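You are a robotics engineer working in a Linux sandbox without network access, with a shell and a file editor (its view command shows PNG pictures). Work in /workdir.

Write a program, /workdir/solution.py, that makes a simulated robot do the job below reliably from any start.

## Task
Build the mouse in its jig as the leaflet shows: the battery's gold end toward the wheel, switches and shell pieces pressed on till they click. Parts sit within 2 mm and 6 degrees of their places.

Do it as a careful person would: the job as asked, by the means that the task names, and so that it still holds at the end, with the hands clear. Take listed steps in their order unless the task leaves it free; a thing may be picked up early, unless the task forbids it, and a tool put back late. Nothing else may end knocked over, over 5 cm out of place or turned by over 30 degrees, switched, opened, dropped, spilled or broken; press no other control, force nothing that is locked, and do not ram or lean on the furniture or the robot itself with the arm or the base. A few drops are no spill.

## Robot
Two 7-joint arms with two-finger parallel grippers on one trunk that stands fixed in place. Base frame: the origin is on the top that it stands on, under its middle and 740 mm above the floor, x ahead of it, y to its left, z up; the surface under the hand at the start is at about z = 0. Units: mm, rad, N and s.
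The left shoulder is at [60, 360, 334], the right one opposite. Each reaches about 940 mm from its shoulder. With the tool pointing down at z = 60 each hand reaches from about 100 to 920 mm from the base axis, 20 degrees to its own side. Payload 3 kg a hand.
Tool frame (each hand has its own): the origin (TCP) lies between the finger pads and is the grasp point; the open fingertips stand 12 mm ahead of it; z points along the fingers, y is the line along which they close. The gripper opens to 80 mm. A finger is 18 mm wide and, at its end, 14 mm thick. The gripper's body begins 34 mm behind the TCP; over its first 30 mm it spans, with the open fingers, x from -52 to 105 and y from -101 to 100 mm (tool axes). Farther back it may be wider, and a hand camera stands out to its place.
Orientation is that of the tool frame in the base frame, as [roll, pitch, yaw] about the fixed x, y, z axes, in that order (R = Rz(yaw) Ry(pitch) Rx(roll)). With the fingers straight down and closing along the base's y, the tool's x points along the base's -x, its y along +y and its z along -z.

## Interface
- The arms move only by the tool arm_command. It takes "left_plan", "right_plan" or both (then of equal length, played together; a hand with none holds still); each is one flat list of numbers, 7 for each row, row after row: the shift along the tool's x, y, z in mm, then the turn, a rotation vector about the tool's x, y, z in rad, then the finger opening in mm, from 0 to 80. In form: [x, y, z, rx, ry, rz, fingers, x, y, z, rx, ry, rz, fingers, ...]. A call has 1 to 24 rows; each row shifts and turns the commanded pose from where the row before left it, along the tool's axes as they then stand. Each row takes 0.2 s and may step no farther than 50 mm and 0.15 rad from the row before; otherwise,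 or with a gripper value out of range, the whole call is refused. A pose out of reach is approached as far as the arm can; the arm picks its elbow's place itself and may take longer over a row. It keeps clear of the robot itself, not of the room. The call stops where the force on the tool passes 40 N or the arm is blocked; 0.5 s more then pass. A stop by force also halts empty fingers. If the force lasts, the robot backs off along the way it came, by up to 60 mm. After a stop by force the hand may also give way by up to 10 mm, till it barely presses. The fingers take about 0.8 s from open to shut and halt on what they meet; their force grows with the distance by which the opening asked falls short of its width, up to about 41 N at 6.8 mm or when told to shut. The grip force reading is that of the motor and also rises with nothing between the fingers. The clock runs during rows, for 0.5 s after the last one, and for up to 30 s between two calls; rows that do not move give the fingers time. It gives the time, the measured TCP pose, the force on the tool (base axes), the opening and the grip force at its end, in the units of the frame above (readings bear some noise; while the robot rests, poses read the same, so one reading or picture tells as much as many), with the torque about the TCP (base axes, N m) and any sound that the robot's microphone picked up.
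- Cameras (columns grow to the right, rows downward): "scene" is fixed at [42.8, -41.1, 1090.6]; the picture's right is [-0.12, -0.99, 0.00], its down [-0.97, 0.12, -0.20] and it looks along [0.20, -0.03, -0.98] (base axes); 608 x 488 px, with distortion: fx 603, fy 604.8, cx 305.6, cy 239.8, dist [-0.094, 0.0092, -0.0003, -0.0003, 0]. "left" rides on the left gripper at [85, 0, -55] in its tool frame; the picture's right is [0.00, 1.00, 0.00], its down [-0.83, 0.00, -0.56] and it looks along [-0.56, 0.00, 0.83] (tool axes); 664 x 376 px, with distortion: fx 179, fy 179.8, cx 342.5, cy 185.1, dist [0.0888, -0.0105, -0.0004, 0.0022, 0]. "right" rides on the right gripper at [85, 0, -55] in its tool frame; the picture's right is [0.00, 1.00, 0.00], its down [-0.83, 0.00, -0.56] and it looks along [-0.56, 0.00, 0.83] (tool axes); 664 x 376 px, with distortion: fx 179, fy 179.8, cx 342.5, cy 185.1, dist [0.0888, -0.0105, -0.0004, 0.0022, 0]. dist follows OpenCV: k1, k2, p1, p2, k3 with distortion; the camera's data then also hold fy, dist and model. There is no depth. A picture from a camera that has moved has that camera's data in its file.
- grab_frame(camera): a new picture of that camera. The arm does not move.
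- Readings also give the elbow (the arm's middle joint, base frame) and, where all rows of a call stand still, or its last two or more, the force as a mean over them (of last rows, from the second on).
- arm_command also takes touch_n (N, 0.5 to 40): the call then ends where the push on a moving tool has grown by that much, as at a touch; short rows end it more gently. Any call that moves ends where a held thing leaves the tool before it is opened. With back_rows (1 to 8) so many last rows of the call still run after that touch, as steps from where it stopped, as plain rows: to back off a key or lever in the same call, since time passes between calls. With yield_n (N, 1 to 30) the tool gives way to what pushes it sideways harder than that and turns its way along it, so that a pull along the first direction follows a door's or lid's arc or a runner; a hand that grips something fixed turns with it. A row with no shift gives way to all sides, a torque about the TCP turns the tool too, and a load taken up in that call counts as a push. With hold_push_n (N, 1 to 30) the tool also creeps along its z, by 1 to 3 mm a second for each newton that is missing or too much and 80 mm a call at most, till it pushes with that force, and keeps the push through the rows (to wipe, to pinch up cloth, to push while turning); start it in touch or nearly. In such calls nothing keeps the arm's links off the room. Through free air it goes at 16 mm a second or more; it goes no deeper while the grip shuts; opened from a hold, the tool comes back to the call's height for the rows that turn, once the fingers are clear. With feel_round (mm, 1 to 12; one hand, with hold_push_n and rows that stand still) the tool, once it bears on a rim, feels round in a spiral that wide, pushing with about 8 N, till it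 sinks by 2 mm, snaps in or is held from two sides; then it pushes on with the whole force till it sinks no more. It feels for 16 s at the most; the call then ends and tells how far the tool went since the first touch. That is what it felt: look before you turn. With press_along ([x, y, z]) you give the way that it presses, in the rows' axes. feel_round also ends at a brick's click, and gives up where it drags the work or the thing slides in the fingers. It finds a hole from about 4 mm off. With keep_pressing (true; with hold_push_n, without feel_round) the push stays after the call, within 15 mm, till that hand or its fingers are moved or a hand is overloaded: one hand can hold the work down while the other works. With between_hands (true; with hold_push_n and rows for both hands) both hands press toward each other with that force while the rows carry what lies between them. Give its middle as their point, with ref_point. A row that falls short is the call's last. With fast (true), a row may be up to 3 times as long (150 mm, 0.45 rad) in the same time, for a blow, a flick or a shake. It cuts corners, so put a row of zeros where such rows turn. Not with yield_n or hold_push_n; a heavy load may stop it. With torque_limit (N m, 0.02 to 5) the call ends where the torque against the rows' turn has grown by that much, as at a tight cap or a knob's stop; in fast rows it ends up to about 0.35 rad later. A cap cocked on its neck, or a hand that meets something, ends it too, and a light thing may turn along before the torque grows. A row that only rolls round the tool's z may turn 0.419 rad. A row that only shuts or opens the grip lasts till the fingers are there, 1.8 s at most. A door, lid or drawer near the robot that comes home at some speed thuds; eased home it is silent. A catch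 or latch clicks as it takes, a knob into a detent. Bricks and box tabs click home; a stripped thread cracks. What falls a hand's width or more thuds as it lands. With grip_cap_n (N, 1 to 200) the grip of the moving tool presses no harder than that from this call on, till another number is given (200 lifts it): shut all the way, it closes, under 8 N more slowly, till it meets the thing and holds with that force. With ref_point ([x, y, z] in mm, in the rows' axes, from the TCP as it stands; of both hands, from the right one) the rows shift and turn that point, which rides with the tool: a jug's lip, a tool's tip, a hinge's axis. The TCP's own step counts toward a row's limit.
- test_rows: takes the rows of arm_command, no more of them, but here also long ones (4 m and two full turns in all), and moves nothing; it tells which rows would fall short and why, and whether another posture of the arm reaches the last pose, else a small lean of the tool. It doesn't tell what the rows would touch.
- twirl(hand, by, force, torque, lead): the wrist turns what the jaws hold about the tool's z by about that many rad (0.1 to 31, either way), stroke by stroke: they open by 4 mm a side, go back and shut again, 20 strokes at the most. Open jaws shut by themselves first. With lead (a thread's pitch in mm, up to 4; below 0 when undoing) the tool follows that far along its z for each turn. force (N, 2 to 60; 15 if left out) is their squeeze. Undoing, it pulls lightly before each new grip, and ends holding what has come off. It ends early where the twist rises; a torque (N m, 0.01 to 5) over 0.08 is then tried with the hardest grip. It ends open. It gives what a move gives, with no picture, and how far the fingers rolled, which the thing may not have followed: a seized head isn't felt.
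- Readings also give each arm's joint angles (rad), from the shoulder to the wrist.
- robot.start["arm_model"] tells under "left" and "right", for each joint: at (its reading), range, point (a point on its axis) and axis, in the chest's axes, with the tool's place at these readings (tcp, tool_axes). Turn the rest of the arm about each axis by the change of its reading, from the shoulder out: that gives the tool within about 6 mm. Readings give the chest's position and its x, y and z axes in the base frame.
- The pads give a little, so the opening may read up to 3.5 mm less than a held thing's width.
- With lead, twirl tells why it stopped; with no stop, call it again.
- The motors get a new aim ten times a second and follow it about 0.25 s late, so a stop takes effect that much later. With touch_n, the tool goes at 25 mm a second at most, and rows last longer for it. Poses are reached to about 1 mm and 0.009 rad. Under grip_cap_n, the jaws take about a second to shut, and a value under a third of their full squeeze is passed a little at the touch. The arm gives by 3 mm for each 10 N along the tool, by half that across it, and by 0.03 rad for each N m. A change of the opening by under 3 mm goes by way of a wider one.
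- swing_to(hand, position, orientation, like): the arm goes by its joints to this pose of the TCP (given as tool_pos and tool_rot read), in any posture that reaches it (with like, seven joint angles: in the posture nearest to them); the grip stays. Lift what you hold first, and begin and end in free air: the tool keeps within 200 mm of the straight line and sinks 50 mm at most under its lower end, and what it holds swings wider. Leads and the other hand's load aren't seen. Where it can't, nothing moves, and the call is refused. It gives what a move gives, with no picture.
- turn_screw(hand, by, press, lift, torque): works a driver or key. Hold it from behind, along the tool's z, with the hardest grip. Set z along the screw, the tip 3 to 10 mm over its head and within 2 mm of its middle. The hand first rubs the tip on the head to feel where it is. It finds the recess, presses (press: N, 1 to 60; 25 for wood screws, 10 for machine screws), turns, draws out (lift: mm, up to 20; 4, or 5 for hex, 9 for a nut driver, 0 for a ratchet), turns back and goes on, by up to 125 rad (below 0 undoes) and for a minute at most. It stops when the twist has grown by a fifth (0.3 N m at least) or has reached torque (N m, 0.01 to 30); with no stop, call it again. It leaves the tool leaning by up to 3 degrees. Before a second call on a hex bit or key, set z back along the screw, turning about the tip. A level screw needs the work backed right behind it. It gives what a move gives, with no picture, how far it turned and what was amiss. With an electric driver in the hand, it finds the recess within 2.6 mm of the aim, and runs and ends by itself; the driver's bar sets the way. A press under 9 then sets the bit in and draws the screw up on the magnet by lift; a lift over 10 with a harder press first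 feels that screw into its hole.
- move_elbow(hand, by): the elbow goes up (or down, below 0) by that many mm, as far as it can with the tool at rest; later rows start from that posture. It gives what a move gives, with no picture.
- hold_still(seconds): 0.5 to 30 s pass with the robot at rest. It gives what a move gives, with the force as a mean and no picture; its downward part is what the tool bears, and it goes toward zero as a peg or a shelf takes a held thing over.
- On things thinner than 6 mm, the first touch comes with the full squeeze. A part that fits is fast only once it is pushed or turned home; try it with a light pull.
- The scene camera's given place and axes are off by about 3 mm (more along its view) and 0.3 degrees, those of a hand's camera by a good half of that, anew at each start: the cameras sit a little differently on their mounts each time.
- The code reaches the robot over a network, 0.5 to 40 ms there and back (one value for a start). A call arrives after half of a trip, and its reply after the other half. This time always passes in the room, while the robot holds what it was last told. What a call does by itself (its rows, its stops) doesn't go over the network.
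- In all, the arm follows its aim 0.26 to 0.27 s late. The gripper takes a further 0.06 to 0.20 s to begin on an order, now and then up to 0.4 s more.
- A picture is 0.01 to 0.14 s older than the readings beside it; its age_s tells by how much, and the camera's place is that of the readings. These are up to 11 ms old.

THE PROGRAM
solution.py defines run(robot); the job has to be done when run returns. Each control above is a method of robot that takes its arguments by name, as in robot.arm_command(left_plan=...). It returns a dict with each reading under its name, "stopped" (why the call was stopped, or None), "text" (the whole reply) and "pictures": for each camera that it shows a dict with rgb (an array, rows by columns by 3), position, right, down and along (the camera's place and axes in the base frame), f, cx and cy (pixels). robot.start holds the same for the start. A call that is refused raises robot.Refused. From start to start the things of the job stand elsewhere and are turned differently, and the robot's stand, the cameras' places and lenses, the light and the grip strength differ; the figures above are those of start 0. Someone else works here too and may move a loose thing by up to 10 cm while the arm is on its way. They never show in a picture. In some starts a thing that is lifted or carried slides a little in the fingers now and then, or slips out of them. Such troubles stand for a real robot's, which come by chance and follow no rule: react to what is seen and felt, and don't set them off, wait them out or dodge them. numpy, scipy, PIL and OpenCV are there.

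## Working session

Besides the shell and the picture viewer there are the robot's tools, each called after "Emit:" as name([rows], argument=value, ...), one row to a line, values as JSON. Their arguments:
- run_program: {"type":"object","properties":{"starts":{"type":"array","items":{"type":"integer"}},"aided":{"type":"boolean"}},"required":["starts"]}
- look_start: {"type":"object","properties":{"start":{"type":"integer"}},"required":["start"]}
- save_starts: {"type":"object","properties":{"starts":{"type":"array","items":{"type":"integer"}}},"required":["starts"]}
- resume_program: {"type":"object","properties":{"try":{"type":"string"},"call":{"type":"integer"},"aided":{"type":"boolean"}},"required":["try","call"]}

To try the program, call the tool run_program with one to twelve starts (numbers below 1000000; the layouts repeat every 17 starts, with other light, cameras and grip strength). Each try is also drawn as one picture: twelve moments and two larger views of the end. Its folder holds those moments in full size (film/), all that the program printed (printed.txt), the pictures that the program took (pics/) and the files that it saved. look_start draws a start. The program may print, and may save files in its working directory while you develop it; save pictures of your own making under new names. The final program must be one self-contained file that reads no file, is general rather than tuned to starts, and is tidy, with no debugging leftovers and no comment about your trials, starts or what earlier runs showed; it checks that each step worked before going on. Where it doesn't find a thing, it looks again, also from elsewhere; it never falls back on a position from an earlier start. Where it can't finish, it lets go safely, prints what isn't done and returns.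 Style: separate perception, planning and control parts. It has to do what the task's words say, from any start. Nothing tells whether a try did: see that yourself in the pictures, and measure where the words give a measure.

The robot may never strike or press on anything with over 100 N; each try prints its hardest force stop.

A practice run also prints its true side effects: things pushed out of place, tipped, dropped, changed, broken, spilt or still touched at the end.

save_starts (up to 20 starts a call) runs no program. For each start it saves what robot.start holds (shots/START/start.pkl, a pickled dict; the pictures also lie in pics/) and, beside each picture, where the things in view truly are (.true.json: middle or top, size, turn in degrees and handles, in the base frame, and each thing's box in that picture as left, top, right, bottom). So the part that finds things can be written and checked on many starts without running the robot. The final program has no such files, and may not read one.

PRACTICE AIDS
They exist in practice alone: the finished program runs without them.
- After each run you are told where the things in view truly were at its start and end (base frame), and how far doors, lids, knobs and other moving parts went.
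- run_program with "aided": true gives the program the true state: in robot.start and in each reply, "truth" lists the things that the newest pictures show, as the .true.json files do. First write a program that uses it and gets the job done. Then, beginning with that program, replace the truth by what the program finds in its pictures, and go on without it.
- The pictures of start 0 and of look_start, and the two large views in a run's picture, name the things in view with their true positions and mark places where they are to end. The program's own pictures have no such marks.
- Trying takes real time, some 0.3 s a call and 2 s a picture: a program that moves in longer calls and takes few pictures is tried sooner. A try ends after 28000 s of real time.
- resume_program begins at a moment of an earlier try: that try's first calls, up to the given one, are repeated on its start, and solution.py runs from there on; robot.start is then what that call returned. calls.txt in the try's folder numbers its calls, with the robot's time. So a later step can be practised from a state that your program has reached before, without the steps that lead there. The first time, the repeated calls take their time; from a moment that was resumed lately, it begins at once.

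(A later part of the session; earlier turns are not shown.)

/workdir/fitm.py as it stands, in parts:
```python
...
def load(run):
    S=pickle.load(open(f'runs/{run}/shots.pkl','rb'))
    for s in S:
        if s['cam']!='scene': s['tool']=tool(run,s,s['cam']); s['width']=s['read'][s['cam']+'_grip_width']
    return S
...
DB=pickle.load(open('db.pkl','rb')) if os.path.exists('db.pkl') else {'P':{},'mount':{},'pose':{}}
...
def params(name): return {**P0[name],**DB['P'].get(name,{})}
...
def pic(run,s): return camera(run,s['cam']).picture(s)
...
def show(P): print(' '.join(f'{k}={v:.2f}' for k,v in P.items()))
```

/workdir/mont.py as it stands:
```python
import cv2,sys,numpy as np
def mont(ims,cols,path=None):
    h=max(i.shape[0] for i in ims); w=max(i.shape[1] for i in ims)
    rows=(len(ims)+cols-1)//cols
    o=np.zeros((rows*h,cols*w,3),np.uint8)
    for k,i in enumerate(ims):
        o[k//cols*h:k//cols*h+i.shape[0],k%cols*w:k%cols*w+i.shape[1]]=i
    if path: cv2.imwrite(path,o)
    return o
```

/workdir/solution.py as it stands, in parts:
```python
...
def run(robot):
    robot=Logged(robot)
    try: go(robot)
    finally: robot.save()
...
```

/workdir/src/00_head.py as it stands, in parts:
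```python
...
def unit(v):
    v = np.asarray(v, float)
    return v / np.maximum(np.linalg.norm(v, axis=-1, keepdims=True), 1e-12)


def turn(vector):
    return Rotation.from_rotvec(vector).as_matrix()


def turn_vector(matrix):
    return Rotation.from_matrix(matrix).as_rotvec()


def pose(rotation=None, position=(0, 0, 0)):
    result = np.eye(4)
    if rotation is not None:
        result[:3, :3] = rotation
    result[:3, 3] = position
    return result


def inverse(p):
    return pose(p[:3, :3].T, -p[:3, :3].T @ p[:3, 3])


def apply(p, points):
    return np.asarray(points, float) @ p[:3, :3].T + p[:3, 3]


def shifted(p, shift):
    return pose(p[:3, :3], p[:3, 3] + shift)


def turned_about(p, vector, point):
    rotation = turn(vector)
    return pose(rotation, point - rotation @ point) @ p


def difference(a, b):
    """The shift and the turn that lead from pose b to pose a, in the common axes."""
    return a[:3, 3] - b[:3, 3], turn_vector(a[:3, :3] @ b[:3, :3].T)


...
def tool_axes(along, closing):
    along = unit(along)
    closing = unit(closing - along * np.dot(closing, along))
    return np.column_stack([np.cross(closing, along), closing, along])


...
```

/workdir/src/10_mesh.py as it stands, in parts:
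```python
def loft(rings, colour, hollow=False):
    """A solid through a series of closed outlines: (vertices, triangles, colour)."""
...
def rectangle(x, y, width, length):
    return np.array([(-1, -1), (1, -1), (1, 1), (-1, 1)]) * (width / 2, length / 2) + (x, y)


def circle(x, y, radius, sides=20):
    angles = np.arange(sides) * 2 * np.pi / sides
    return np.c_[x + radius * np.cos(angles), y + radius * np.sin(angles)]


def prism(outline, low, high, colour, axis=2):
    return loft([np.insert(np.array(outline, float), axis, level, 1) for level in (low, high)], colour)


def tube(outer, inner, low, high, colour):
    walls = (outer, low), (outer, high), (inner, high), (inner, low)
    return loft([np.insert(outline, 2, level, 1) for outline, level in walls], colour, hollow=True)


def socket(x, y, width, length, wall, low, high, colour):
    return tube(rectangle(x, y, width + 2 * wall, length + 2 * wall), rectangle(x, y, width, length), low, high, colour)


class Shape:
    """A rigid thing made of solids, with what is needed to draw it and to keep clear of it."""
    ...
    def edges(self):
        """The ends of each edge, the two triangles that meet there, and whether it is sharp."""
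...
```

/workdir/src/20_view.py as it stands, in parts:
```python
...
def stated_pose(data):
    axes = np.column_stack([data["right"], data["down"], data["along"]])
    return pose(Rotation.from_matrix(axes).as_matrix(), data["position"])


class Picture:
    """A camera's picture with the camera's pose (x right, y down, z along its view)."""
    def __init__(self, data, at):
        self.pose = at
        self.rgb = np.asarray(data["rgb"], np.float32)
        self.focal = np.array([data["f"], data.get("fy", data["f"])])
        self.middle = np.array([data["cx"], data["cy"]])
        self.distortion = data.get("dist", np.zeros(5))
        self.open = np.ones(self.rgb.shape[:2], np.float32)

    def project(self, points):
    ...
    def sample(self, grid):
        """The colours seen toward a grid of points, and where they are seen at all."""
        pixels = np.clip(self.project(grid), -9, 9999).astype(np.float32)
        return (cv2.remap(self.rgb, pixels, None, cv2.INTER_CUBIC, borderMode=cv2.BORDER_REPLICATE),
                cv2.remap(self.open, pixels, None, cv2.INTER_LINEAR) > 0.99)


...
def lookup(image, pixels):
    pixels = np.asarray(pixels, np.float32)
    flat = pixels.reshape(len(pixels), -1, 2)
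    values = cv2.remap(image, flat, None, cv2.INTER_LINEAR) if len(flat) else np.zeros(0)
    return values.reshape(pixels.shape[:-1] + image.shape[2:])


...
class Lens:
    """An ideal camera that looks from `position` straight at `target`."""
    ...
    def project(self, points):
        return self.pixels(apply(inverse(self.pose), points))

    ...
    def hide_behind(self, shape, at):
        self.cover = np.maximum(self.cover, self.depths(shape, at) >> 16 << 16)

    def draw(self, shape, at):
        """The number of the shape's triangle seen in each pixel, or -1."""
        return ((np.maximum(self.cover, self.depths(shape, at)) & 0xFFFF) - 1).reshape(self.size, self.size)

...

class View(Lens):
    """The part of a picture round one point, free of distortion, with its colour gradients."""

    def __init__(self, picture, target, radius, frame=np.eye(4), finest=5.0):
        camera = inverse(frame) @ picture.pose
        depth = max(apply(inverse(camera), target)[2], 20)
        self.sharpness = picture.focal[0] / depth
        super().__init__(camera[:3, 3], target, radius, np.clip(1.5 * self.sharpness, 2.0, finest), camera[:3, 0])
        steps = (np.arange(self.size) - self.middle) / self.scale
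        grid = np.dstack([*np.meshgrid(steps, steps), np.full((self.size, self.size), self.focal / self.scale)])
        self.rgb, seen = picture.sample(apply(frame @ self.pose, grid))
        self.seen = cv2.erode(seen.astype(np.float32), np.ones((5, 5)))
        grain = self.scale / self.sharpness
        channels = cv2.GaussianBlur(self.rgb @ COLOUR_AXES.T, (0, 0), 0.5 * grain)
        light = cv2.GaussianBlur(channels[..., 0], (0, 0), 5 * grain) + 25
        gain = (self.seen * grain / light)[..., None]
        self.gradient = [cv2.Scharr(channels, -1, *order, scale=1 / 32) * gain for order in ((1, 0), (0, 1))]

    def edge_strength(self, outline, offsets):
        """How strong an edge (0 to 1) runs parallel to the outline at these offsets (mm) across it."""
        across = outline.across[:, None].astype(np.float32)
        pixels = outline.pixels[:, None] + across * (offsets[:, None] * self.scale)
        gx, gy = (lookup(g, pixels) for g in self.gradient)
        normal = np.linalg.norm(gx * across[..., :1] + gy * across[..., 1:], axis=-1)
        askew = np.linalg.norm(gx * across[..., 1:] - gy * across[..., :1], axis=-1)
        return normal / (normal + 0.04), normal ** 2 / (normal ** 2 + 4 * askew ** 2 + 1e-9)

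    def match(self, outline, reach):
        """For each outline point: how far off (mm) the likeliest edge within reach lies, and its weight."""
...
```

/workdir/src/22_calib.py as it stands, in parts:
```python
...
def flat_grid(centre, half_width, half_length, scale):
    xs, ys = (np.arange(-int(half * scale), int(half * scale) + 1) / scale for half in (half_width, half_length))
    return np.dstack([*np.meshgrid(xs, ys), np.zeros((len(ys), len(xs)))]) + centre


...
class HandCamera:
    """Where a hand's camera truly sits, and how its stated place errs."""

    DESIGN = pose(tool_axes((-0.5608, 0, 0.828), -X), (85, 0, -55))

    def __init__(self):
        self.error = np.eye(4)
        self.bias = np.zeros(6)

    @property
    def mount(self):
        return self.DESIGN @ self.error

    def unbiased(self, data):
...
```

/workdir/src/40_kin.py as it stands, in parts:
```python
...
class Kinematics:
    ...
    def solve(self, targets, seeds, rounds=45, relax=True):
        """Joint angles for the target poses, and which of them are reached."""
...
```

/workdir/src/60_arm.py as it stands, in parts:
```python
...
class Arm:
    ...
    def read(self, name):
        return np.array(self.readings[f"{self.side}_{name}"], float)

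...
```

View /workdir/v/a.png

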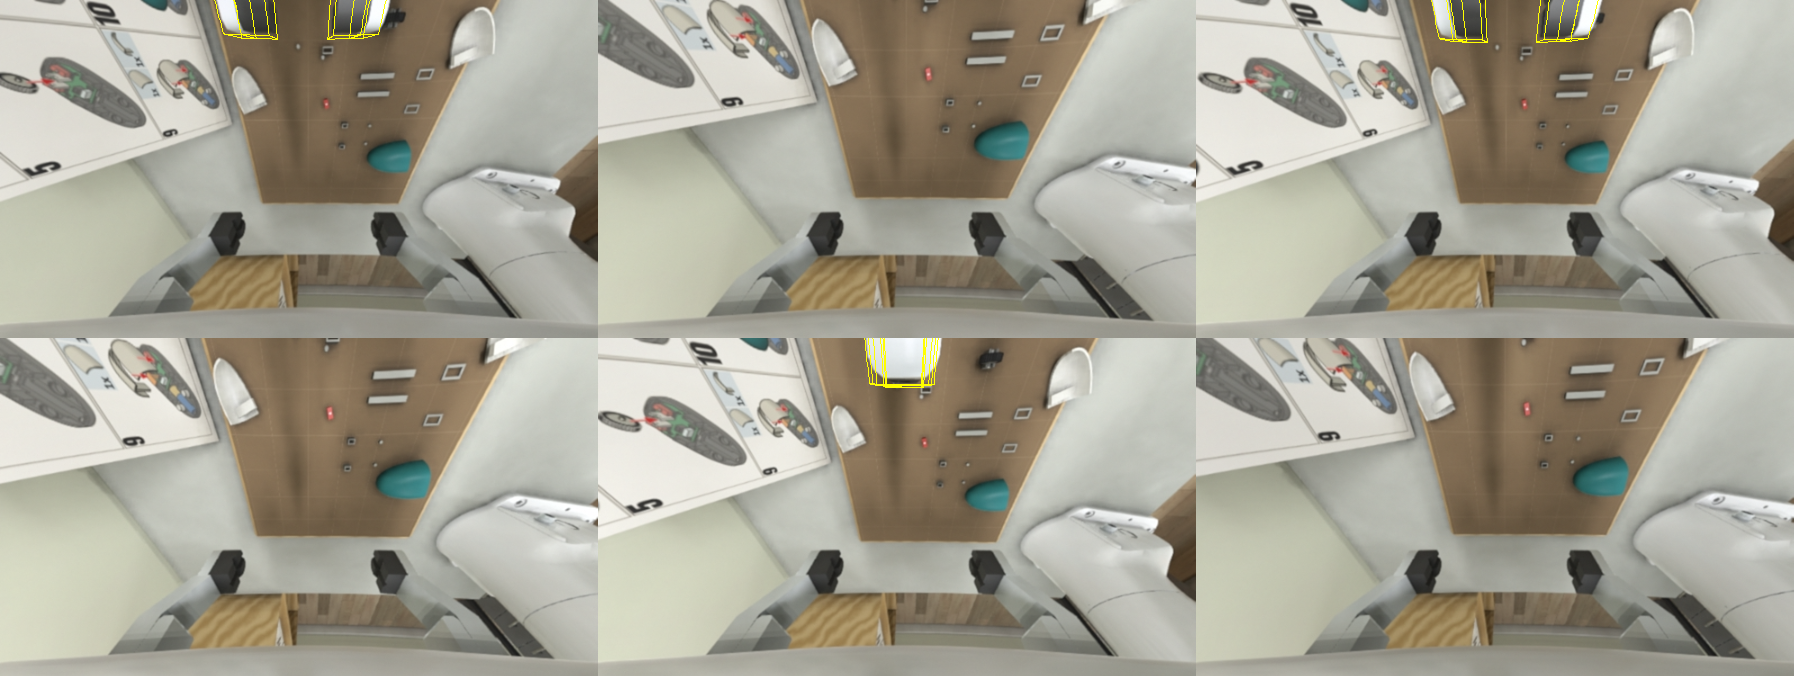

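```bash
cd /workdir && python - <<'E'
from fitm import *
for k in('base','pcb','key','wheel','battery'): print(k); show(params(k))
print(DB['pose'].get('b'))
E
```

```text
base
hw=28.07 y0=-1.61 yf=55.99 yr=-56.32 nf=3.24 nr=1.87 floor=2.57 rimw=2.03 rim=8.06 ly=10.82 lw=19.72 ll=13.38 lt=0.81 lz=4.52 by=-24.57 bw=15.93 bl=51.87 bt=0.99 bz=8.05 ny=51.17 nw=5.64 nl=2.43 nt=1.04 nz=14.44 plus=-9.51 pl=6.81 pw=1.51 minus=-41.64 ml=4.75 mw=1.65 c1y=1.54 c1w=8.10 c1z=11.18 c2y=-50.90 c2w=6.13 c2z=10.14 j0=60.70 j3=-60.77 jr=3.74 jz=5.88 ax=19.49 ay=14.51 aw=4.83 al=10.81 at=1.34 az=14.08 cx=19.00 cy=-6.33 cw=4.88 cl=6.85 cz=14.10 wx=16.70 wy=-24.51 wo=7.16 wi=6.02 wz=5.95 px=17.99 py=27.55 pr=2.86 pz=9.18 pr2=1.40 pz2=12.91 qx=10.99 qy=41.93 qr=2.29 rx=12.00 ry=12.00 rw=1.38 rl=9.84 sy=-23.89 sl=32.14 sz=8.47 j1x=31.56 j1y=30.98 j2x=28.01 j2y=-36.26
pcb
t=1.86 x1=21.89 y1=23.17 x2=21.98 y2=34.82 x3=17.07 y3=46.14 y0=5.63 x0=12.96 wy=11.57 ww=13.13 wl=6.12 ky=20.61 kw=6.23 kl=2.54 kt=1.59 kz=7.02 sx=12.13 sy=37.10 sw=7.66 sl=13.66 st=1.16 sz=2.87 cx=10.53 cy=11.69 cw=4.96 cl=7.13 cz=2.02 hx=17.97 hr=1.78 tx=5.64 ty=34.16 tw=3.24 tl=9.94 tz=14.76 tz2=19.16 g0=1.65 g1=2.85
key
w=5.52 t=2.33 h=25.00 y1=3.02 y0=-12.97 z1=24.30 z0=25.78 ct=2.16 cw=4.54
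wheel
r=11.46 w=3.52 r2=8.67 w2=3.28 r3=1.40
battery
r=7.04 a=-23.90 b=9.75 c=24.40 r2=2.27
None
```

```bash
cd /workdir && cat > src/15_parts.py <<'E'
# =============================================================================
# MODELS: the parts, the work board and the hand
# (mouse frame: origin on the board under the base's middle, y toward the nose, z up)
# =============================================================================

DARK, GREY, STEEL, GREEN, RED, ORANGE, TEAL, BLUE, GOLD, CREAM, CLEAR = range(11)
RIM = 8.0
FLOOR = 2.6
DECK = 9.2
PLATE = 1.8
SOCKET_TOP = 14.1


def block(x, y, width, length, low, high, colour):
    return prism(rectangle(x, y, width, length), low, high, colour)


def squircle(angles, power):
    c, s = np.cos(angles), np.sin(angles)
    radius = (np.abs(c) ** power + np.abs(s) ** power) ** (-1 / power)
    return radius * c, radius * s


def shell(start, size, powers, slope, squareness, cut=None):
    """Rings round a piece of the mouse's dome, from y = start to its tip; with `cut`, only beyond that x."""
    skins = []
    for width, length, height in (size, size - np.sign(size) * (1.7, 2.1, 2.1)):
        way = np.linspace(0, 1, 12)[:, None] ** 1.2 * np.arccos(((cut or 1.5) * 1.01 / width) ** (powers[1] / 2))
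        share, half = np.sin(way) ** (2 / powers[0]), width * np.cos(way) ** (2 / powers[1])
        rise = height * (1 - share ** powers[2]) ** (1 / powers[3]) * (1 + slope * share)
        power = squareness[0] + (squareness[1] - squareness[0]) * share
        arc = np.arctan2((1 - (cut / half) ** power) ** (1 / power), cut / half) if cut else np.pi
        x, z = squircle(np.linspace(0, 1, 9 if cut else 17) * arc, power)
        skins.append(np.dstack([half * x, np.broadcast_to(start + length * share, x.shape), RIM + rise * z]))
    return np.concatenate([skins[0], skins[1][:, ::-1]], 1)


def shell_post(x, y, length, top, colour):
    inner, outer = x - np.sign(x) * 1.9, x + np.sign(x) * 1.9
    return prism([(inner, 2.7), (outer, 2.7), (outer, top - 4.5), (inner, top)], y - length / 2, y + length / 2, colour, 1)


def wheel_forks(x, y, low, colour):
    solids = []
    for side in (-5.6, 5.6):
        solids.append(block(x + side, y, 3.1, 10, max(low, 0), low + 13, colour))
        for end in (-1, 1):
            prong = np.array([(1.7, 13), (5, 13), (5, 17.3), (2.9, 17.3)]) * (end, 1) + (y, low)
            solids.append(prism(prong, x + side - 1.55, x + side + 1.55, colour, 0))
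    return solids


PIN_RADIUS = 3.9
PINS = np.array([(0, 60.8, 5.75), (0, -60.8, 5.75), (31.6, 31.05, 5.75), (-31.6, 31.05, 5.75),
                 (28.05, -36.3, 5.75), (-28.05, -36.3, 5.75)])


def base_shape():
    angles = np.arange(56) * 2 * np.pi / 56
    x, y = squircle(angles, np.where(angles < np.pi, 3.24, 1.87))
    outer, inner = (np.c_[(28 - wall) * x, (np.where(y > 0, 57.6, 54.6) - wall) * y - 1.6] for wall in (0, 2))
    solids = [prism(inner, 0, FLOOR, DARK), tube(outer, inner, 0, RIM, DARK),
              socket(0, 10.8, 19.5, 13.4, 0.9, FLOOR, 4.5, DARK), socket(0, -24.6, 15.9, 51.9, 1, FLOOR, 8.3, DARK),
              socket(0, 51.2, 5.6, 3.2, 1.1, FLOOR, SOCKET_TOP, DARK),
              block(0, -9.5, 6.8, 1.5, FLOOR, 2.7, STEEL), block(0, -9.5, 1.5, 6.8, FLOOR, 2.7, STEEL),
              block(0, -41.6, 4.8, 1.6, FLOOR, 2.7, STEEL),
              block(0, 1.5, 8.1, 0.8, FLOOR, 11.2, STEEL), block(0, -50.9, 6.1, 0.8, FLOOR, 10.1, STEEL)]
    for side in (-1, 1):
        solids += [socket(side * 19.5, 14.5, 4.8, 10.8, 1.2, FLOOR, SOCKET_TOP, DARK),
                   socket(side * 19, -6.3, 4.8, 6.8, 1.2, FLOOR, SOCKET_TOP, DARK),
                   tube(circle(side * 16.7, -24.5, 7.2), circle(side * 16.7, -24.5, 6), FLOOR, 6, DARK),
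                   prism(circle(side * 18, 27.6, 2.9, 12), FLOOR, DECK, DARK),
                   prism(circle(side * 18, 27.6, 1.4, 12), DECK, 12.9, DARK),
                   prism(circle(side * 11, 41.9, 2.3, 12), FLOOR, DECK, DARK),
                   block(side * 12, 12, 1.4, 9.8, FLOOR, DECK, DARK)]
    return Shape(solids + [prism(circle(x, y, 3.75), 0, 5.9, GREY) for x, y, _ in PINS])


def board_shape():
    wing = np.array([(22, 23.1), (22, 34.7), (17.1, 46)])
    solids = [prism(np.r_[wing, wing[::-1] * (-1, 1)], 0, PLATE, GREEN),
              tube(rectangle(0, 14.3, 26, 17.6), rectangle(0, 11.4, 13.1, 6.1), 0, PLATE, GREEN),
              socket(0, 20.5, 6.6, 2.6, 1.4, PLATE, 7, DARK)]
    for side in (-1, 1):
        solids += [socket(side * 12.1, 37, 7.2, 13.7, 1.2, PLATE, 2.9, DARK),
                   block(side * 10.5, 11.6, 4.8, 7.1, PLATE, 2.1, DARK),
                   prism(circle(side * 18, 27.6, 1.8, 12), -0.05, PLATE + 0.05, DARK)]
    return Shape(solids + wheel_forks(0, 34.1, PLATE, STEEL))


def button_shape(side):
    rings = shell(4.95, np.array([27.85, 51.4, 31.1]), (3.04, 3.11, 2.65, 2.61), -0.1, (3.0, 1.65), cut=5.2)
    return Shape([loft(rings * (side, 1, 1), CREAM), shell_post(side * 19.5, 14.5, 10, 31, CREAM)])


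def cover_shape():
    rings = shell(4.8, np.array([27.8, -60.6, 31.5]), (2.7, 2.13, 2.17, 2.6), 0.135, (3.17, 2.76))
    return Shape([loft(rings, TEAL)] + [shell_post(x, -6.3, 6, 32, TEAL) for x in (-19, 19)])


def nose_shape():
    share = np.linspace(0, 1, 7)
    bow = 56 + 0.4 * share - 2.7 * share ** 4
    outer, inner = np.c_[bow - 5.8 * share ** 2, RIM + 19.1 * share], np.c_[bow - 2 - 3.9 * share ** 2, RIM + 17.2 * share]
    return Shape([prism(np.r_[outer, inner[::-1]], -4.7, 4.7, DARK, 0), block(0, 51.2, 4.8, 2.8, 2.7, 19, DARK)])


def spins(axis, count):
    return [pose(turn(axis * 2 * np.pi * i / count)) for i in range(count)]


@dataclass(eq=False)
class Kind:
    """A kind of part. A hold is a point between the pads, the line along which they close, and a cost."""
    name: str
    shape: Shape
    holds: list
    symmetries: list = field(default_factory=lambda: [np.eye(4)])
    round_about: np.ndarray = None


def button_kind(name, side):
    holds = [((16.4, 12, 23.3), (22.4, 0, -30.4), 0), ((16, 22, 22.5), (21.9, 0, -28.9), 0.1),
             ((19.5, 14.5, 6), Y, 0.5), ((12, 30, 20), (-10, 51, -22), 0.5), ((15, 30, 14), (-20, 50, 0), 0.2)]
    return Kind(name, button_shape(side), [(np.multiply(p, (side, 1, 1)), np.multiply(a, (side, 1, 1)), c) for p, a, c in holds])


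BASE = base_shape()
LENS = Kind("lens", Shape([block(0, 0, 18, 12, 0, 3.8, CLEAR), block(0, 0, 12, 4.8, 3.8, 15, CLEAR)]),
            [((0, 0, 10.5), Y, 0), ((0, 0, 10.5), X, 0.6), ((0, 0, 1.9), Y, 0.5), ((0, 0, 1.9), X, 0.5)], spins(Z, 2))
CIRCUIT = Kind("circuit board", board_shape(),
               [((0, 34.1, 12), X, 0), ((0, 29, 0.9), X, 0.5), ((0, 13, 0.9), X, 0.6), ((0, 26, 0.9), Y, 0.5)])
SWITCH = Kind("switch", Shape([block(0, 0, 5.9, 12.7, 0, 8.7, RED), block(0, 0, 2.7, 2, 8.7, 9.5, CREAM)]),
              [((0, 0, 6.4), Y, 0), ((0, 0, 6.4), X, 0), ((0, 0, 2), Y, 0.2), ((0, 0, 2), X, 0.2),
               ((0, 4, 4.4), X, 0.3)], spins(Z, 2))
WHEEL = Kind("wheel", Shape([prism(circle(0, 0, 11.6, 28), -3.5, 3.5, DARK, 0), prism(circle(0, 0, 8.7), -3.6, 3.6, GREY, 0),
                             prism(circle(0, 0, 1.4, 12), -7, 7, GREY, 0)]),
             [((0, 0, 7.5), X, 0), ((0, 0, 0), Y, 0.5)], [a @ b for a in spins(X, 12) for b in spins(Z, 2)], X)
BATTERY = Kind("battery", Shape([prism(circle(0, 0, 7), -24.2, 9.7, BLUE, 1), prism(circle(0, 0, 7), 9.7, 24.3, GOLD, 1),
                                 prism(circle(0, 0, 2.3, 12), 24.3, 25, STEEL, 1)]),
               [((0, 0, 0), X, 0), ((0, -13, 0), X, 0.4), ((0, 13, 0), X, 0.4)], spins(Y, 24), Y)
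WEIGHT = Kind("weight", Shape([prism(circle(0, 0, 5.45), -6.9, 6.9, STEEL)]),
              [((0, 0, 3), X, 0)], [a @ b for a in spins(Z, 12) for b in spins(X, 2)], Z)
KEY = Kind("speed key", Shape([block(0, 0, 5.8, 2.1, 0, 25, ORANGE),
                               prism([(3, 24.3), (3, 26.4), (-13, 27.9), (-13, 25.8)], -4.5, 4.5, ORANGE, 0)]),
           [((0, 0, 5), Y, 0), ((0, 0, 12), Y, 0), ((0, 0, 5), X, 0.3), ((0, 0, 12), X, 0.3), ((0, -5, 26.1), X, 0),
            ((0, -5, 26.1), (0, 16, -1.5), 0.4)])
NOSE = Kind("nose strip", nose_shape(), [((0, 54.6, 11), X, 0.1), ((0, 53.5, 17), X, 0), ((0, 50.5, 23), X, 0.1)])
LEFT_BUTTON, RIGHT_BUTTON = button_kind("left button", -1), button_kind("right button", 1)
COVER = Kind("palm cover", cover_shape(), [((0, -4, 13), X, 0)])
KINDS = LENS, CIRCUIT, SWITCH, WHEEL, BATTERY, WEIGHT, KEY, NOSE, LEFT_BUTTON, RIGHT_BUTTON, COVER


@dataclass(eq=False)
class Step:
    """A part's place in the mouse. Its foot enters the seat `lead` above that place."""
    kind: Kind
    place: tuple
    foot: tuple
    lead: float
    clicks: bool = False

    @property
    def goal(self):
        return pose(None, self.place)


STEPS = [Step(LENS, (0, 11, FLOOR), (0, 0, 0), 2),
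         Step(CIRCUIT, (0, 0, DECK), (0, 22, 0), 8.5),
         Step(SWITCH, (-12.1, 37, DECK + PLATE), (0, 0, 0), 1.5, True),
         Step(SWITCH, (12.1, 37, DECK + PLATE), (0, 0, 0), 1.5, True),
         Step(WHEEL, (0, 34.1, DECK + 16.2), (0, 0, 0), 12),
         Step(BATTERY, (0, -24.7, FLOOR + 7), (0, 0, 0), 8.6),
         Step(WEIGHT, (-16.7, -24.5, FLOOR + 6.9), (0, 0, -6.9), 3.4),
         Step(WEIGHT, (16.7, -24.5, FLOOR + 6.9), (0, 0, -6.9), 3.4),
         Step(KEY, (0, 20.5, DECK + PLATE), (0, 0, 0), 5.2, True),
         Step(NOSE, (0, 0, 0), (0, 51.2, 2.7), 11.4, True),
         Step(LEFT_BUTTON, (0, 0, 0), (-19.5, 14.5, 2.7), 11.4, True),
         Step(RIGHT_BUTTON, (0, 0, 0), (19.5, 14.5, 2.7), 11.4, True),
         Step(COVER, (0, 0, 0), (0, -6.3, 2.7), 11.4, True)]

BOARD_LOW, BOARD_HIGH = np.array([-400, -110, -12]), np.array([400, 210, 0])
LEAFLET_FOOT = pose(turn(Z * np.pi / 2), (0, 226, -12))
WHEEL_STAND = pose(None, (-85, 5, 14.1))
HOLDERS = Shape([block(x, y, width, length, 0, height, GREY) for xs, ys, width, length, height in (
    ((-110, 110), (75,), 7, 13, 11.1), ((-117.2, 117.2), (80.3,), 4, 4, 5.4), ((-106.4, 106.4), (112.1,), 4, 4, 5.4),
    ((-244, -206), (40,), 7, 9, 11.1), ((-241.1, -208.9), (-1.9,), 4, 4, 5.4), ((-161, -139), (5,), 6, 44, 8.1),
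    ((-185, -140), (-60,), 12.1, 19, 2.7), ((78.6, 97.3), (-53, -17), 3.2, 5.8, 7), ((150,), (5,), 8, 6, 11.1),
    ((150,), (10.7,), 4, 4, 5.4), ((210,), (5,), 9, 5, 6.7)) for x in xs for y in ys]
    + wheel_forks(-85, 5, -0.3, GREY))
E
cat > src/17_hand.py <<'E'
TIP = 12.0
CAMERA_MOUNT = pose(tool_axes((-0.5608, 0, 0.828), -X), (85, 0, -55))
FINGER_BOXES = np.array([((-9, 0, -6), (9, 14, TIP)), ((-10, 8, -14), (10, 20, -6)), ((-10.5, 11, -37), (10.5, 26, -14))])
BODY_BOXES = np.array([((-22, -103, -70), (22, 103, -35)), ((-32, -103, -104), (32, 103, -70)),
                       ((-52, -22, -78), (-20, 22, -37)), ((20, -14, -90), (100, 14, -64)), ((-50, -50, -230), (50, 50, -100))])
CAMERA_BOX = np.array([(-17, -17, -32), (17, 17, 1)])


def box_solid(low, high, colour, at=np.eye(4)):
    vertices, triangles, colour = block(*(low + high)[:2] / 2, *np.abs(high - low)[:2], low[2], high[2], colour)
    return apply(at, vertices), triangles, colour


def hand_shape(opening):
    fingers = [(box + Y * opening / 2) * (1, side, 1) for box in FINGER_BOXES for side in (-1, 1)]
    return Shape([box_solid(*box, GREY) for box in [*fingers, *BODY_BOXES]] + [box_solid(*CAMERA_BOX, DARK, CAMERA_MOUNT)])
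E
python -c "
from lib import *
import time
for k in KINDS:
    t=time.time(); print(k.name,len(k.shape.triangles),len(k.shape.edges[0]),len(k.shape.skin),np.ptp(k.shape.vertices,axis=0),round(time.time()-t,2))
print(len(BASE.skin),len(HOLDERS.skin))
"
```

```text
lens 24 24 1059 [18. 12. 15.] 0.0
circuit board 332 282 4405 [44.   40.5  19.15] 0.03
switch 24 24 479 [ 5.9 12.7  9.5] 0.0
wheel 228 180 2104 [14.  23.2 23.2] 0.02
battery 196 156 2764 [14.  49.2 14. ] 0.03
weight 76 60 738 [10.9 10.9 13.8] 0.01
speed key 24 24 772 [ 9.  16.  27.9] 0.0
nose strip 64 54 806 [ 9.4  8.2 24.4] 0.0
left button 440 596 5309 [22.65  51.305 36.332] 0.03
right button 440 596 5310 [22.65  51.305 36.332] 0.03
palm cover 836 1157 13572 [55.6   60.554 37.249] 0.06
22771 9530
```

```bash
cd /workdir && cat > src/24_fit.py <<'E'
def sphere_points(count):
    z = np.linspace(1, -1, 2 * count + 1)[1::2]
    angles = np.arange(count) * np.pi * (3 - np.sqrt(5))
    return np.c_[np.sqrt(1 - z * z) * np.cos(angles), np.sqrt(1 - z * z) * np.sin(angles), z]


ASPECTS = sphere_points(260)
EDGE_DIRECTIONS = 16
CHANCE = 0.08


@functools.cache
def template(shape, aspect, count=72):
    """Points spread over the edges that show from one side, the edges' directions there, and their length."""
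    side = ASPECTS[aspect]
    lens = Lens(shape.centre + 115 * side, shape.centre, 1.2 * shape.radius + 2, 3.0, np.cross(side, Z + 0.01))
    outline = lens.outline(shape, np.eye(4))
    total = np.cumsum(outline.lengths * np.where(outline.crease, 0.4, 1))
    chosen = np.searchsorted(total, (np.arange(count) + 0.5) * total[-1] / count)
    tangents = unit(np.diff(shape.vertices[outline.ends[chosen]], axis=1)[:, 0])
    sense = ((tangents @ lens.pose[:3, :2])[:, ::-1] * (1, -1) * outline.across[chosen]).sum(1)
    return outline.points[chosen], tangents * np.where(sense < 0, -1, 1)[:, None], total[-1]


def edge_maps(view, kind, slack):
    """For each outward direction, how well an edge of the part would suit each pixel."""
    angles = np.arange(EDGE_DIRECTIONS) * 2 * np.pi / EDGE_DIRECTIONS
    likeness, (gx, gy), maps = view.likeness(kind), view.gradient, []
    disc = cv2.getStructuringElement(cv2.MORPH_ELLIPSE, (2 * max(1, round(slack * view.scale)) + 1,) * 2)
    for c, s in zip(np.cos(angles).tolist(), np.sin(angles).tolist()):
        strength, parallel = edge_measures(gx, gy, c, s)
        inside = cv2.warpAffine(likeness, np.array([(1, 0, c * view.inset), (0, 1, s * view.inset)]), likeness.shape)
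        merit = cv2.blur(cv2.dilate(strength * parallel * inside, disc), (3, 3))
        maps.append(np.where(view.blind, 2 * CHANCE, merit))
    return np.array(maps, np.float32)


def search(kind, views, poses, shifts, slack, keep):
    """The few best among all the poses, each tried with all the shifts."""
    shape, poses = kind.shape, np.asarray(poses)
    centres = poses[:, :3, :3] @ shape.centre + poses[:, :3, 3]
    scores = np.zeros((len(poses), len(shifts)), np.float32)
    for view in views:
        offsets = np.round(view.project(centres.mean(0) + shifts) - view.project(centres.mean(0))).astype(np.int32)
        border = int(np.abs(offsets).max()) + 1
        maps = np.pad(edge_maps(view, kind, slack), ((0, 0), (border, border), (border, border)), constant_values=CHANCE)
        size = maps.shape[1]
        aspects = (np.einsum("ni,nij->nj", view.pose[:3, 3] - centres, poses[:, :3, :3]) @ ASPECTS.T).argmax(1)
        for aspect in np.unique(aspects):
            points, tangents, length = template(shape, aspect)
            group = np.flatnonzero(aspects == aspect)
            pixels, further = (view.project(p @ poses[group, :3, :3].transpose(0, 2, 1) + poses[group, None, :3, 3])
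                               for p in (points, points + 0.1 * tangents))
            outward = np.arctan2(*np.moveaxis((further - pixels) * (-1, 1), -1, 0))
            layers = np.round(outward * EDGE_DIRECTIONS / (2 * np.pi)).astype(int) % EDGE_DIRECTIONS
            places = (np.clip(np.round(pixels), 0, view.size - 1).astype(int) + border) @ (1, size) + layers * size ** 2
            for i, place in zip(group, places):
                scores[i] += length * (maps.take(place[:, None] + offsets @ (1, size)).mean(0) - 2 * CHANCE)
    found = []
    for i in np.argsort(-scores.max(1))[:12 * keep]:
        at = shifted(poses[i], shifts[scores[i].argmax()])
        if len(found) < keep and not any(mismatch(kind, at, other) < 2.5 * slack for other in found):
            found.append(at)
    return found


def twin_nearest(kind, at, target):
    """Of the poses that look like `at`, the one nearest to the target."""
    twins = at @ np.array(kind.symmetries)
    at = twins[np.einsum("nij,ij->n", twins[:, :3, :3], target[:3, :3]).argmax()]
    if kind.round_about is not None:
        at = at @ pose(turn(kind.round_about * turn_vector(at[:3, :3].T @ target[:3, :3])))
    return at


def mismatch(kind, a, b):
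    """How far apart the part's farthest points are in two poses."""
    vertices = kind.shape.vertices
    return np.linalg.norm(apply(twin_nearest(kind, a, b), vertices) - apply(b, vertices), axis=1).max()


LOOSE = np.array([5, 5, 5, 0.3, 0.3, 0.3])


def refine(shape, views, at, reaches=(1.5, 1.0, 0.7, 0.5, 0.5), leeway=LOOSE, expected=None):
    """Moves the pose till the shape's edges lie on those in the views; `leeway` ties it to the expected pose."""
    expected = at if expected is None else expected
    for reach in reaches:
        centre = apply(at, shape.centre)
        stiffness = np.diag(0.05 / np.square(leeway))
        pull = stiffness @ np.r_[apply(expected, shape.centre) - centre, difference(expected, at)[1]]
        for view in views:
            outline = view.outline(shape, at)
            if not len(outline.points):
                continue
            misses, weights = view.match(outline, reach)
            weights = weights / (1 + (misses / (0.4 * reach)) ** 2) * min(view.sharpness / 2, 1) ** 2
            points = apply(at, outline.points)
            local = apply(inverse(view.pose), points)
            normals = np.c_[outline.across, -(outline.across * local[:, :2]).sum(1) / local[:, 2]]
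            normals = normals * (view.focal / view.scale / local[:, 2:]) @ view.pose[:3, :3].T
            jacobian = np.c_[normals, np.cross(points - centre, normals)]
            stiffness += jacobian.T @ (jacobian * weights[:, None])
            pull += jacobian.T @ (weights * misses)
        step = np.linalg.solve(stiffness, pull)
        at = shifted(turned_about(at, step[3:], centre), step[:3])
    return at


@dataclass(eq=False)
class Find:
    """A part's pose as seen. `evidence` grows with the length of edge it explains; `quality` is that per length."""
    kind: Kind
    pose: np.ndarray
    evidence: float = 0.0
    quality: float = 0.0

    @property
    def centre(self):
        return apply(self.pose, self.kind.shape.centre)


def judge(kind, views, at):
    evidence = length = 0
    for view in views:
        outline = view.outline(kind.shape, at)
        if not len(outline.points):
            continue
        likeness = view.likeness(kind)
        strength, parallel = view.edge_strength(outline, np.array([-0.25, 0, 0.25]))
        inside = lookup(likeness, outline.pixels - outline.across * view.inset)
        weights = outline.lengths * np.where(outline.crease, 0.4, 1) * lookup(view.seen, outline.pixels)
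        body = cv2.erode((outline.faces >= 0).astype(np.float32), np.ones((3, 3))) * view.seen
        evidence += weights @ ((strength * parallel).max(1) * inside - CHANCE)
        evidence -= 0.15 * (body * (1 - likeness)).sum() / view.scale ** 2
        length += weights.sum()
    return Find(kind, at, evidence / len(views), evidence / (length + 10))


def best_fit(kind, views, guesses, leeway=LOOSE):
    finds = [judge(kind, views, refine(kind.shape, views, at, (1.6, 1.0, 0.7), leeway)) for at in guesses]
    finds = sorted(finds, key=lambda find: -find.evidence)[:2]
    finds = [judge(kind, views, refine(kind.shape, views, find.pose, (1.0, 0.7, 0.5, 0.5), leeway)) for find in finds]
    return max(finds, key=lambda find: find.evidence)


def views_of(pictures, centre, radius, holder=None, things=()):
    """Views of a point, given in the base frame or in the holder's tool frame, with what hides it."""
    views = []
    for picture in pictures:
        frame = picture.hands[holder][1] if holder else np.eye(4)
        view = View(picture, centre, radius, frame)
        for shape, at in [*picture.hands.values(), *things]:
            view.hide_behind(shape, inverse(frame) @ at)
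        views.append(view)
    return views


def lattice(step, *reaches):
    """Points within an ellipsoid round the origin."""
    axes = [np.arange(-int(reach / step), int(reach / step) + 1) * step for reach in reaches]
    points = np.stack(np.meshgrid(*axes), -1).reshape(-1, 3)
    return points[np.linalg.norm(points / np.maximum(reaches, 1e-6), axis=1) < 1.05]
E
python - <<'E'
import re
s=open('/workdir/src/20_view.py').read()
s=s.replace('''class View(Lens):''','''def edge_measures(gx, gy, cosine, sine):
    """The strength (0 to 1) of an edge across a direction, and how truly it lies across that."""
    normal = np.sqrt(np.square(gx * cosine + gy * sine) @ np.ones(3, np.float32))
    askew = np.square(gx * sine - gy * cosine) @ np.ones(3, np.float32)
    return normal / (normal + 0.04), normal ** 2 / (normal ** 2 + 4 * askew + 1e-9)


class View(Lens):''')
s=s.replace('''        gx, gy = (lookup(g, pixels) for g in self.gradient)
        normal = np.linalg.norm(gx * across[..., :1] + gy * across[..., 1:], axis=-1)
        askew = np.linalg.norm(gx * across[..., 1:] - gy * across[..., :1], axis=-1)
        return normal / (normal + 0.04), normal ** 2 / (normal ** 2 + 4 * askew ** 2 + 1e-9)
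''','''        return edge_measures(*(lookup(g, pixels) for g in self.gradient), across[..., :1], across[..., 1:])
''')
s=s.replace('''    def edge_strength(self''','''        self.inset = 1.2 * grain

    @functools.cached_property
    def blind(self):
        """Where the middle of the view is hidden or outside the picture."""
        return (self.seen < 0.5) | ((self.cover >> 16).reshape(self.seen.shape) > 1e9 * self.scale / self.focal)

    def likeness(self, kind):
        return np.ones_like(self.seen)

    def edge_strength(self''').replace("((1, 0), (0, 1))]\n\n        self.inset","((1, 0), (0, 1))]\n        self.inset")
s=s.replace("        self.open = np.ones","        self.hands = data.get(\"hands\", {})\n        self.open = np.ones")
open('/workdir/src/20_view.py','w').write(s)
s=open('/workdir/src/22_calib.py').read()
s=s.replace("    DESIGN = pose(tool_axes((-0.5608, 0, 0.828), -X), (85, 0, -55))\n\n","").replace("self.DESIGN","CAMERA_MOUNT")
open('/workdir/src/22_calib.py','w').write(s)
E
cat > t9.py <<'E'
from fitm import *
import pickle
# colour statistics relative to board
names={'lens':LENS,'switch':SWITCH,'weight':WEIGHT,'battery':BATTERY,'wheel':WHEEL,'key':KEY,'pcb':CIRCUIT,'nose':NOSE,'cover':COVER,'button':RIGHT_BUTTON,'buttonL':LEFT_BUTTON}
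def feat(c): l=np.log(c+12); return np.c_[l.mean(1),l[:,0]-l[:,1],(l[:,0]+l[:,1])/2-l[:,2]]
for key,T in DB['pose'].items():
    if key[0] not in names: continue
    k=names[key[0]]; run=key[1][0]
    if k is WEIGHT: T=shifted(T,Z*6.9)
    c=apply(T,k.shape.centre); F={}
    for s in sorted([s for s in load(run) if s['cam']!='scene'],key=lambda s:np.linalg.norm(s['position']-c))[:8]:
        p=pic(run,s); v=View(p,c,k.shape.radius+12); f=v.draw(k.shape,T)
        m=(f<0)&(v.seen>0)
        if m.sum()<100: continue
        bg=np.median(feat(v.rgb[m].clip(0)),0); F.setdefault('bg',[]).append(bg[None])
        for col in np.unique(k.shape.colours):
            m=cv2.erode(((f>=0)&(k.shape.colours[f]==col)&(v.seen>0)).astype(np.uint8),np.ones((3,3)))>0
            F.setdefault(int(col),[]).append(feat(v.rgb[m].clip(0))-bg)
    print(key[0],run[4:],'bg',np.concatenate(F.pop('bg')).mean(0).round(2))
    for col,a in F.items():
        a=np.concatenate(a); print('    ',col,*[np.percentile(a[:,i],[5,50,95]).round(2) for i in range(3)])
E
python t9.py
```

```text
lens start10 bg [4.57 0.14 0.3 ]
     10 [0.01 0.5  0.81] [-0.26 -0.23 -0.18] [-0.39 -0.35 -0.3 ]
lens start13 bg [4.5  0.13 0.35]
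     10 [-0.08  0.51  0.73] [-0.25 -0.23 -0.19] [-0.39 -0.36 -0.3 ]
switch start10 bg [4.56 0.15 0.31]
     4 [-1.1  0.   0.2] [0.47 0.64 0.85] [0.05 0.18 0.47]
     9 [0.7  0.77 0.84] [-0.15 -0.12 -0.01] [-0.26 -0.24 -0.19]
weight start0 bg [4.62 0.13 0.3 ]
     2 [-0.37  0.62  0.88] [-0.16 -0.13 -0.02] [-0.31 -0.27 -0.03]
weight start10 bg [4.45 0.18 0.36]
     2 [-0.58  0.55  1.01] [-0.16 -0.14  0.02] [-0.32 -0.23  0.09]
weight start13 bg [4.53 0.13 0.33]
     2 [-0.52  0.61  1.01] [-0.16 -0.14  0.01] [-0.32 -0.27  0.04]
battery start0 bg [4.53 0.14 0.3 ]
     2 [-0.14  0.12  0.76] [-0.12 -0.07 -0.01] [-0.23 -0.11  0.06]
     7 [-0.5  -0.07  0.06] [-0.61 -0.5  -0.33] [-1.07 -0.93 -0.73]
     8 [-0.61  0.06  0.63] [0.   0.06 0.15] [0.31 0.62 0.77]
battery start10 bg [4.52 0.17 0.33]Traceback (most recent call last):
  File "/workdir/t9.py", line 21, in <module>
    a=np.concatenate(a); print('    ',col,*[np.percentile(a[:,i],[5,50,95]).round(2) for i in range(3)])
                                            ~~~~~~~~~~~~~^^^^^^^^^^^^^^^^^^
    return _quantile_unchecked(
        a, q, axis, out, overwrite_input, method, keepdims, weights)
    return _ureduce(a,
                    func=_quantile_ureduce_func,
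    ...<5 lines>...
                    overwrite_input=overwrite_input,
                    method=method)
    r = func(a, **kwargs)
    result = _quantile(arr,
                       quantiles=q,
    ...<2 lines>...
                       out=out,
                       weights=wgt)
    slices_having_nans = np.isnan(arr[-1, ...])
                                  ~~~^^^^^^^^^
IndexError: index -1 is out of bounds for axis 0 with size 0
```

```bash
cd /workdir && sed -i "s/a=np.concatenate(a); print/a=np.concatenate(a)\n        if len(a): print/" t9.py && python t9.py | tail -n +17
python - <<'E'
import sys; sys.path.insert(0,'/workdir')
from lib import *
def feat(c): l=np.log(c+12); return np.c_[l.mean(1),l[:,0]-l[:,1],(l[:,0]+l[:,1])/2-l[:,2]]
for i in range(17):
    st=pickle.load(open(f'/workdir/shots/{i}/start.pkl','rb')); o=[]
    for c,d in st['pictures'].items():
        p=Picture(d,stated_pose(d)); r=[]
        for g in(flat_grid(np.array([325,-35,12.]),120,330,.3),flat_grid(np.array([115,0,0.]),15,200,.3)):
            rgb,seen=p.sample(g); r.append(np.median(feat(rgb[seen].clip(0)),0) if seen.any() else np.full(3,np.nan))
        o.append(f'{c[0]} {r[0].round(2)} {(r[1]-r[0]).round(2)}')
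    print(i,*o)
E
```

```text
     8 [-0.61  0.06  0.63] [0.   0.06 0.15] [0.31 0.62 0.77]
battery start10 bg [4.52 0.17 0.33]
     7 [-0.28 -0.05  0.23] [-0.62 -0.51 -0.34] [-1.06 -0.95 -0.73]
     8 [-0.21  0.13  0.8 ] [-0.05  0.06  0.1 ] [0.26 0.64 0.74]
battery start13 bg [4.41 0.16 0.38]
     2 [-0.76 -0.51 -0.37] [-0.17 -0.14 -0.05] [-0.52 -0.44 -0.28]
     7 [-0.39  0.06  0.61] [-0.66 -0.37  0.1 ] [-1.09 -0.75  0.7 ]
     8 [-0.37  0.03  0.45] [-0.7  -0.5  -0.27] [-1.12 -0.92 -0.62]
wheel start10 bg [4.54 0.15 0.31]
     0 [-0.96 -0.73 -0.51] [-0.18 -0.15 -0.12] [-0.31 -0.28 -0.21]
     1 [-0.44  0.07  0.48] [-0.16 -0.15 -0.12] [-0.28 -0.25 -0.18]
wheel start13 bg [4.59 0.16 0.39]
     0 [-1.04 -0.77 -0.48] [-0.17 -0.15 -0.1 ] [-0.31 -0.27 -0.18]
     1 [-0.53 -0.05  0.46] [-0.16 -0.15 -0.1 ] [-0.29 -0.25 -0.14]
key start0 bg [4.45 0.14 0.33]
     5 [-0.65  0.09  0.38] [0.28 0.37 0.49] [0.28 0.53 1.03]
key start10 bg [4.65 0.17 0.33]
     5 [-0.94  0.15  0.33] [0.27 0.35 0.53] [0.3  0.49 1.07]
pcb start0 bg [4.68 0.13 0.3 ]
     0 [-1.29 -0.65 -0.16] [-0.76 -0.28 -0.14] [-0.32 -0.25 -0.07]
     2 [-0.5   0.11  0.72] [-0.36 -0.17 -0.13] [-0.26 -0.21 -0.14]
     3 [-1.04 -0.49 -0.17] [-0.94 -0.73 -0.32] [-0.24 -0.19 -0.08]
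pcb start10 bg [4.57 0.14 0.31]
     0 [-1.68 -0.75 -0.24] [-0.66 -0.26 -0.14] [-0.32 -0.24 -0.1 ]
     2 [-0.51  0.09  0.68] [-0.25 -0.16 -0.14] [-0.26 -0.22 -0.15]
     3 [-1.14 -0.53 -0.11] [-0.87 -0.62 -0.3 ] [-0.29 -0.2  -0.11]
nose start10 bg [4.5  0.18 0.36]
     0 [-0.68 -0.38 -0.21] [-0.19 -0.17 -0.12] [-0.35 -0.31 -0.23]
nose start13 bg [4.54 0.13 0.32]
     0 [-0.68 -0.29 -0.03] [-0.18 -0.17 -0.13] [-0.34 -0.32 -0.26]
cover start10 bg [4.57 0.14 0.3 ]
     6 [-0.23  0.1   0.36] [-0.93 -0.82 -0.6 ] [-0.69 -0.63 -0.51]
cover start13 bg [4.67 0.13 0.33]
     6 [-0.39  0.04  0.41] [-0.99 -0.81 -0.47] [-0.73 -0.62 -0.36]
button start10 bg [4.46 0.18 0.36]
     9 [0.16 0.53 0.74] [-0.16 -0.15 -0.14] [-0.27 -0.24 -0.21]
buttonL start13 bg [4.56 0.16 0.4 ]
     9 [0.11 0.56 0.79] [-0.16 -0.15 -0.14] [-0.29 -0.26 -0.2 ]
0 s [4.62 0.15 0.31] [ 0.45 -0.17 -0.27] r [4.82 0.14 0.29] [nan nan nan] l [nan nan nan] [nan nan nan]
1 s [4.32 0.14 0.31] [ 0.59 -0.16 -0.26] r [4.7  0.15 0.35] [nan nan nan] l [4.96 0.12 0.31] [nan nan nan]
2 s [4.78 0.15 0.36] [ 0.49 -0.17 -0.27] r [4.69 0.14 0.34] [nan nan nan] l [nan nan nan] [nan nan nan]
3 s [4.58 0.18 0.34] [ 0.52 -0.17 -0.26] r [4.85 0.13 0.27] [nan nan nan] l [nan nan nan] [nan nan nan]
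4 s [4.41 0.17 0.36] [ 0.52 -0.16 -0.27] r [4.82 0.17 0.37] [nan nan nan] l [4.93 0.26 0.47] [nan nan nan]
5 s [4.72 0.16 0.34] [ 0.5  -0.16 -0.26] r [nan nan nan] [nan nan nan] l [4.96 0.13 0.28] [nan nan nan]
6 s [4.62 0.13 0.27] [ 0.51 -0.16 -0.26] r [nan nan nan] [nan nan nan] l [4.71 0.1  0.23] [nan nan nan]
7 s [4.65 0.14 0.29] [ 0.51 -0.16 -0.26] r [4.73 0.16 0.33] [nan nan nan] l [nan nan nan] [nan nan nan]
8 s [4.55 0.15 0.32] [ 0.5  -0.17 -0.27] r [4.88 0.16 0.34] [nan nan nan] l [4.91 0.15 0.35] [nan nan nan]
9 s [4.67 0.16 0.35] [ 0.5  -0.17 -0.27] r [4.76 0.12 0.3 ] [nan nan nan] l [4.77 0.16 0.35] [nan nan nan]
10 s [4.66 0.21 0.36] [ 0.47 -0.16 -0.27] r [4.69 0.18 0.35] [nan nan nan] l [4.76 0.15 0.31] [nan nan nan]
11 s [4.49 0.19 0.4 ] [ 0.52 -0.16 -0.26] r [4.82 0.2  0.41] [nan nan nan] l [4.71 0.2  0.4 ] [nan nan nan]
12 s [4.71 0.16 0.31] [ 0.53 -0.17 -0.27] r [4.77 0.17 0.35] [nan nan nan] l [nan nan nan] [nan nan nan]
13 s [4.43 0.13 0.31] [ 0.47 -0.16 -0.26] r [4.72 0.14 0.33] [nan nan nan] l [nan nan nan] [nan nan nan]
14 s [4.64 0.19 0.41] [ 0.52 -0.17 -0.28] r [4.95 0.18 0.4 ] [nan nan nan] l [4.69 0.17 0.39] [nan nan nan]
15 s [4.62 0.15 0.33] [ 0.51 -0.16 -0.26] r [4.79 0.15 0.32] [nan nan nan] l [4.83 0.15 0.32] [nan nan nan]
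16 s [4.93 0.16 0.35] [ 0.26 -0.14 -0.24] r [4.94 0.24 0.4 ] [nan nan nan] l [nan nan nan] [nan nan nan]
```

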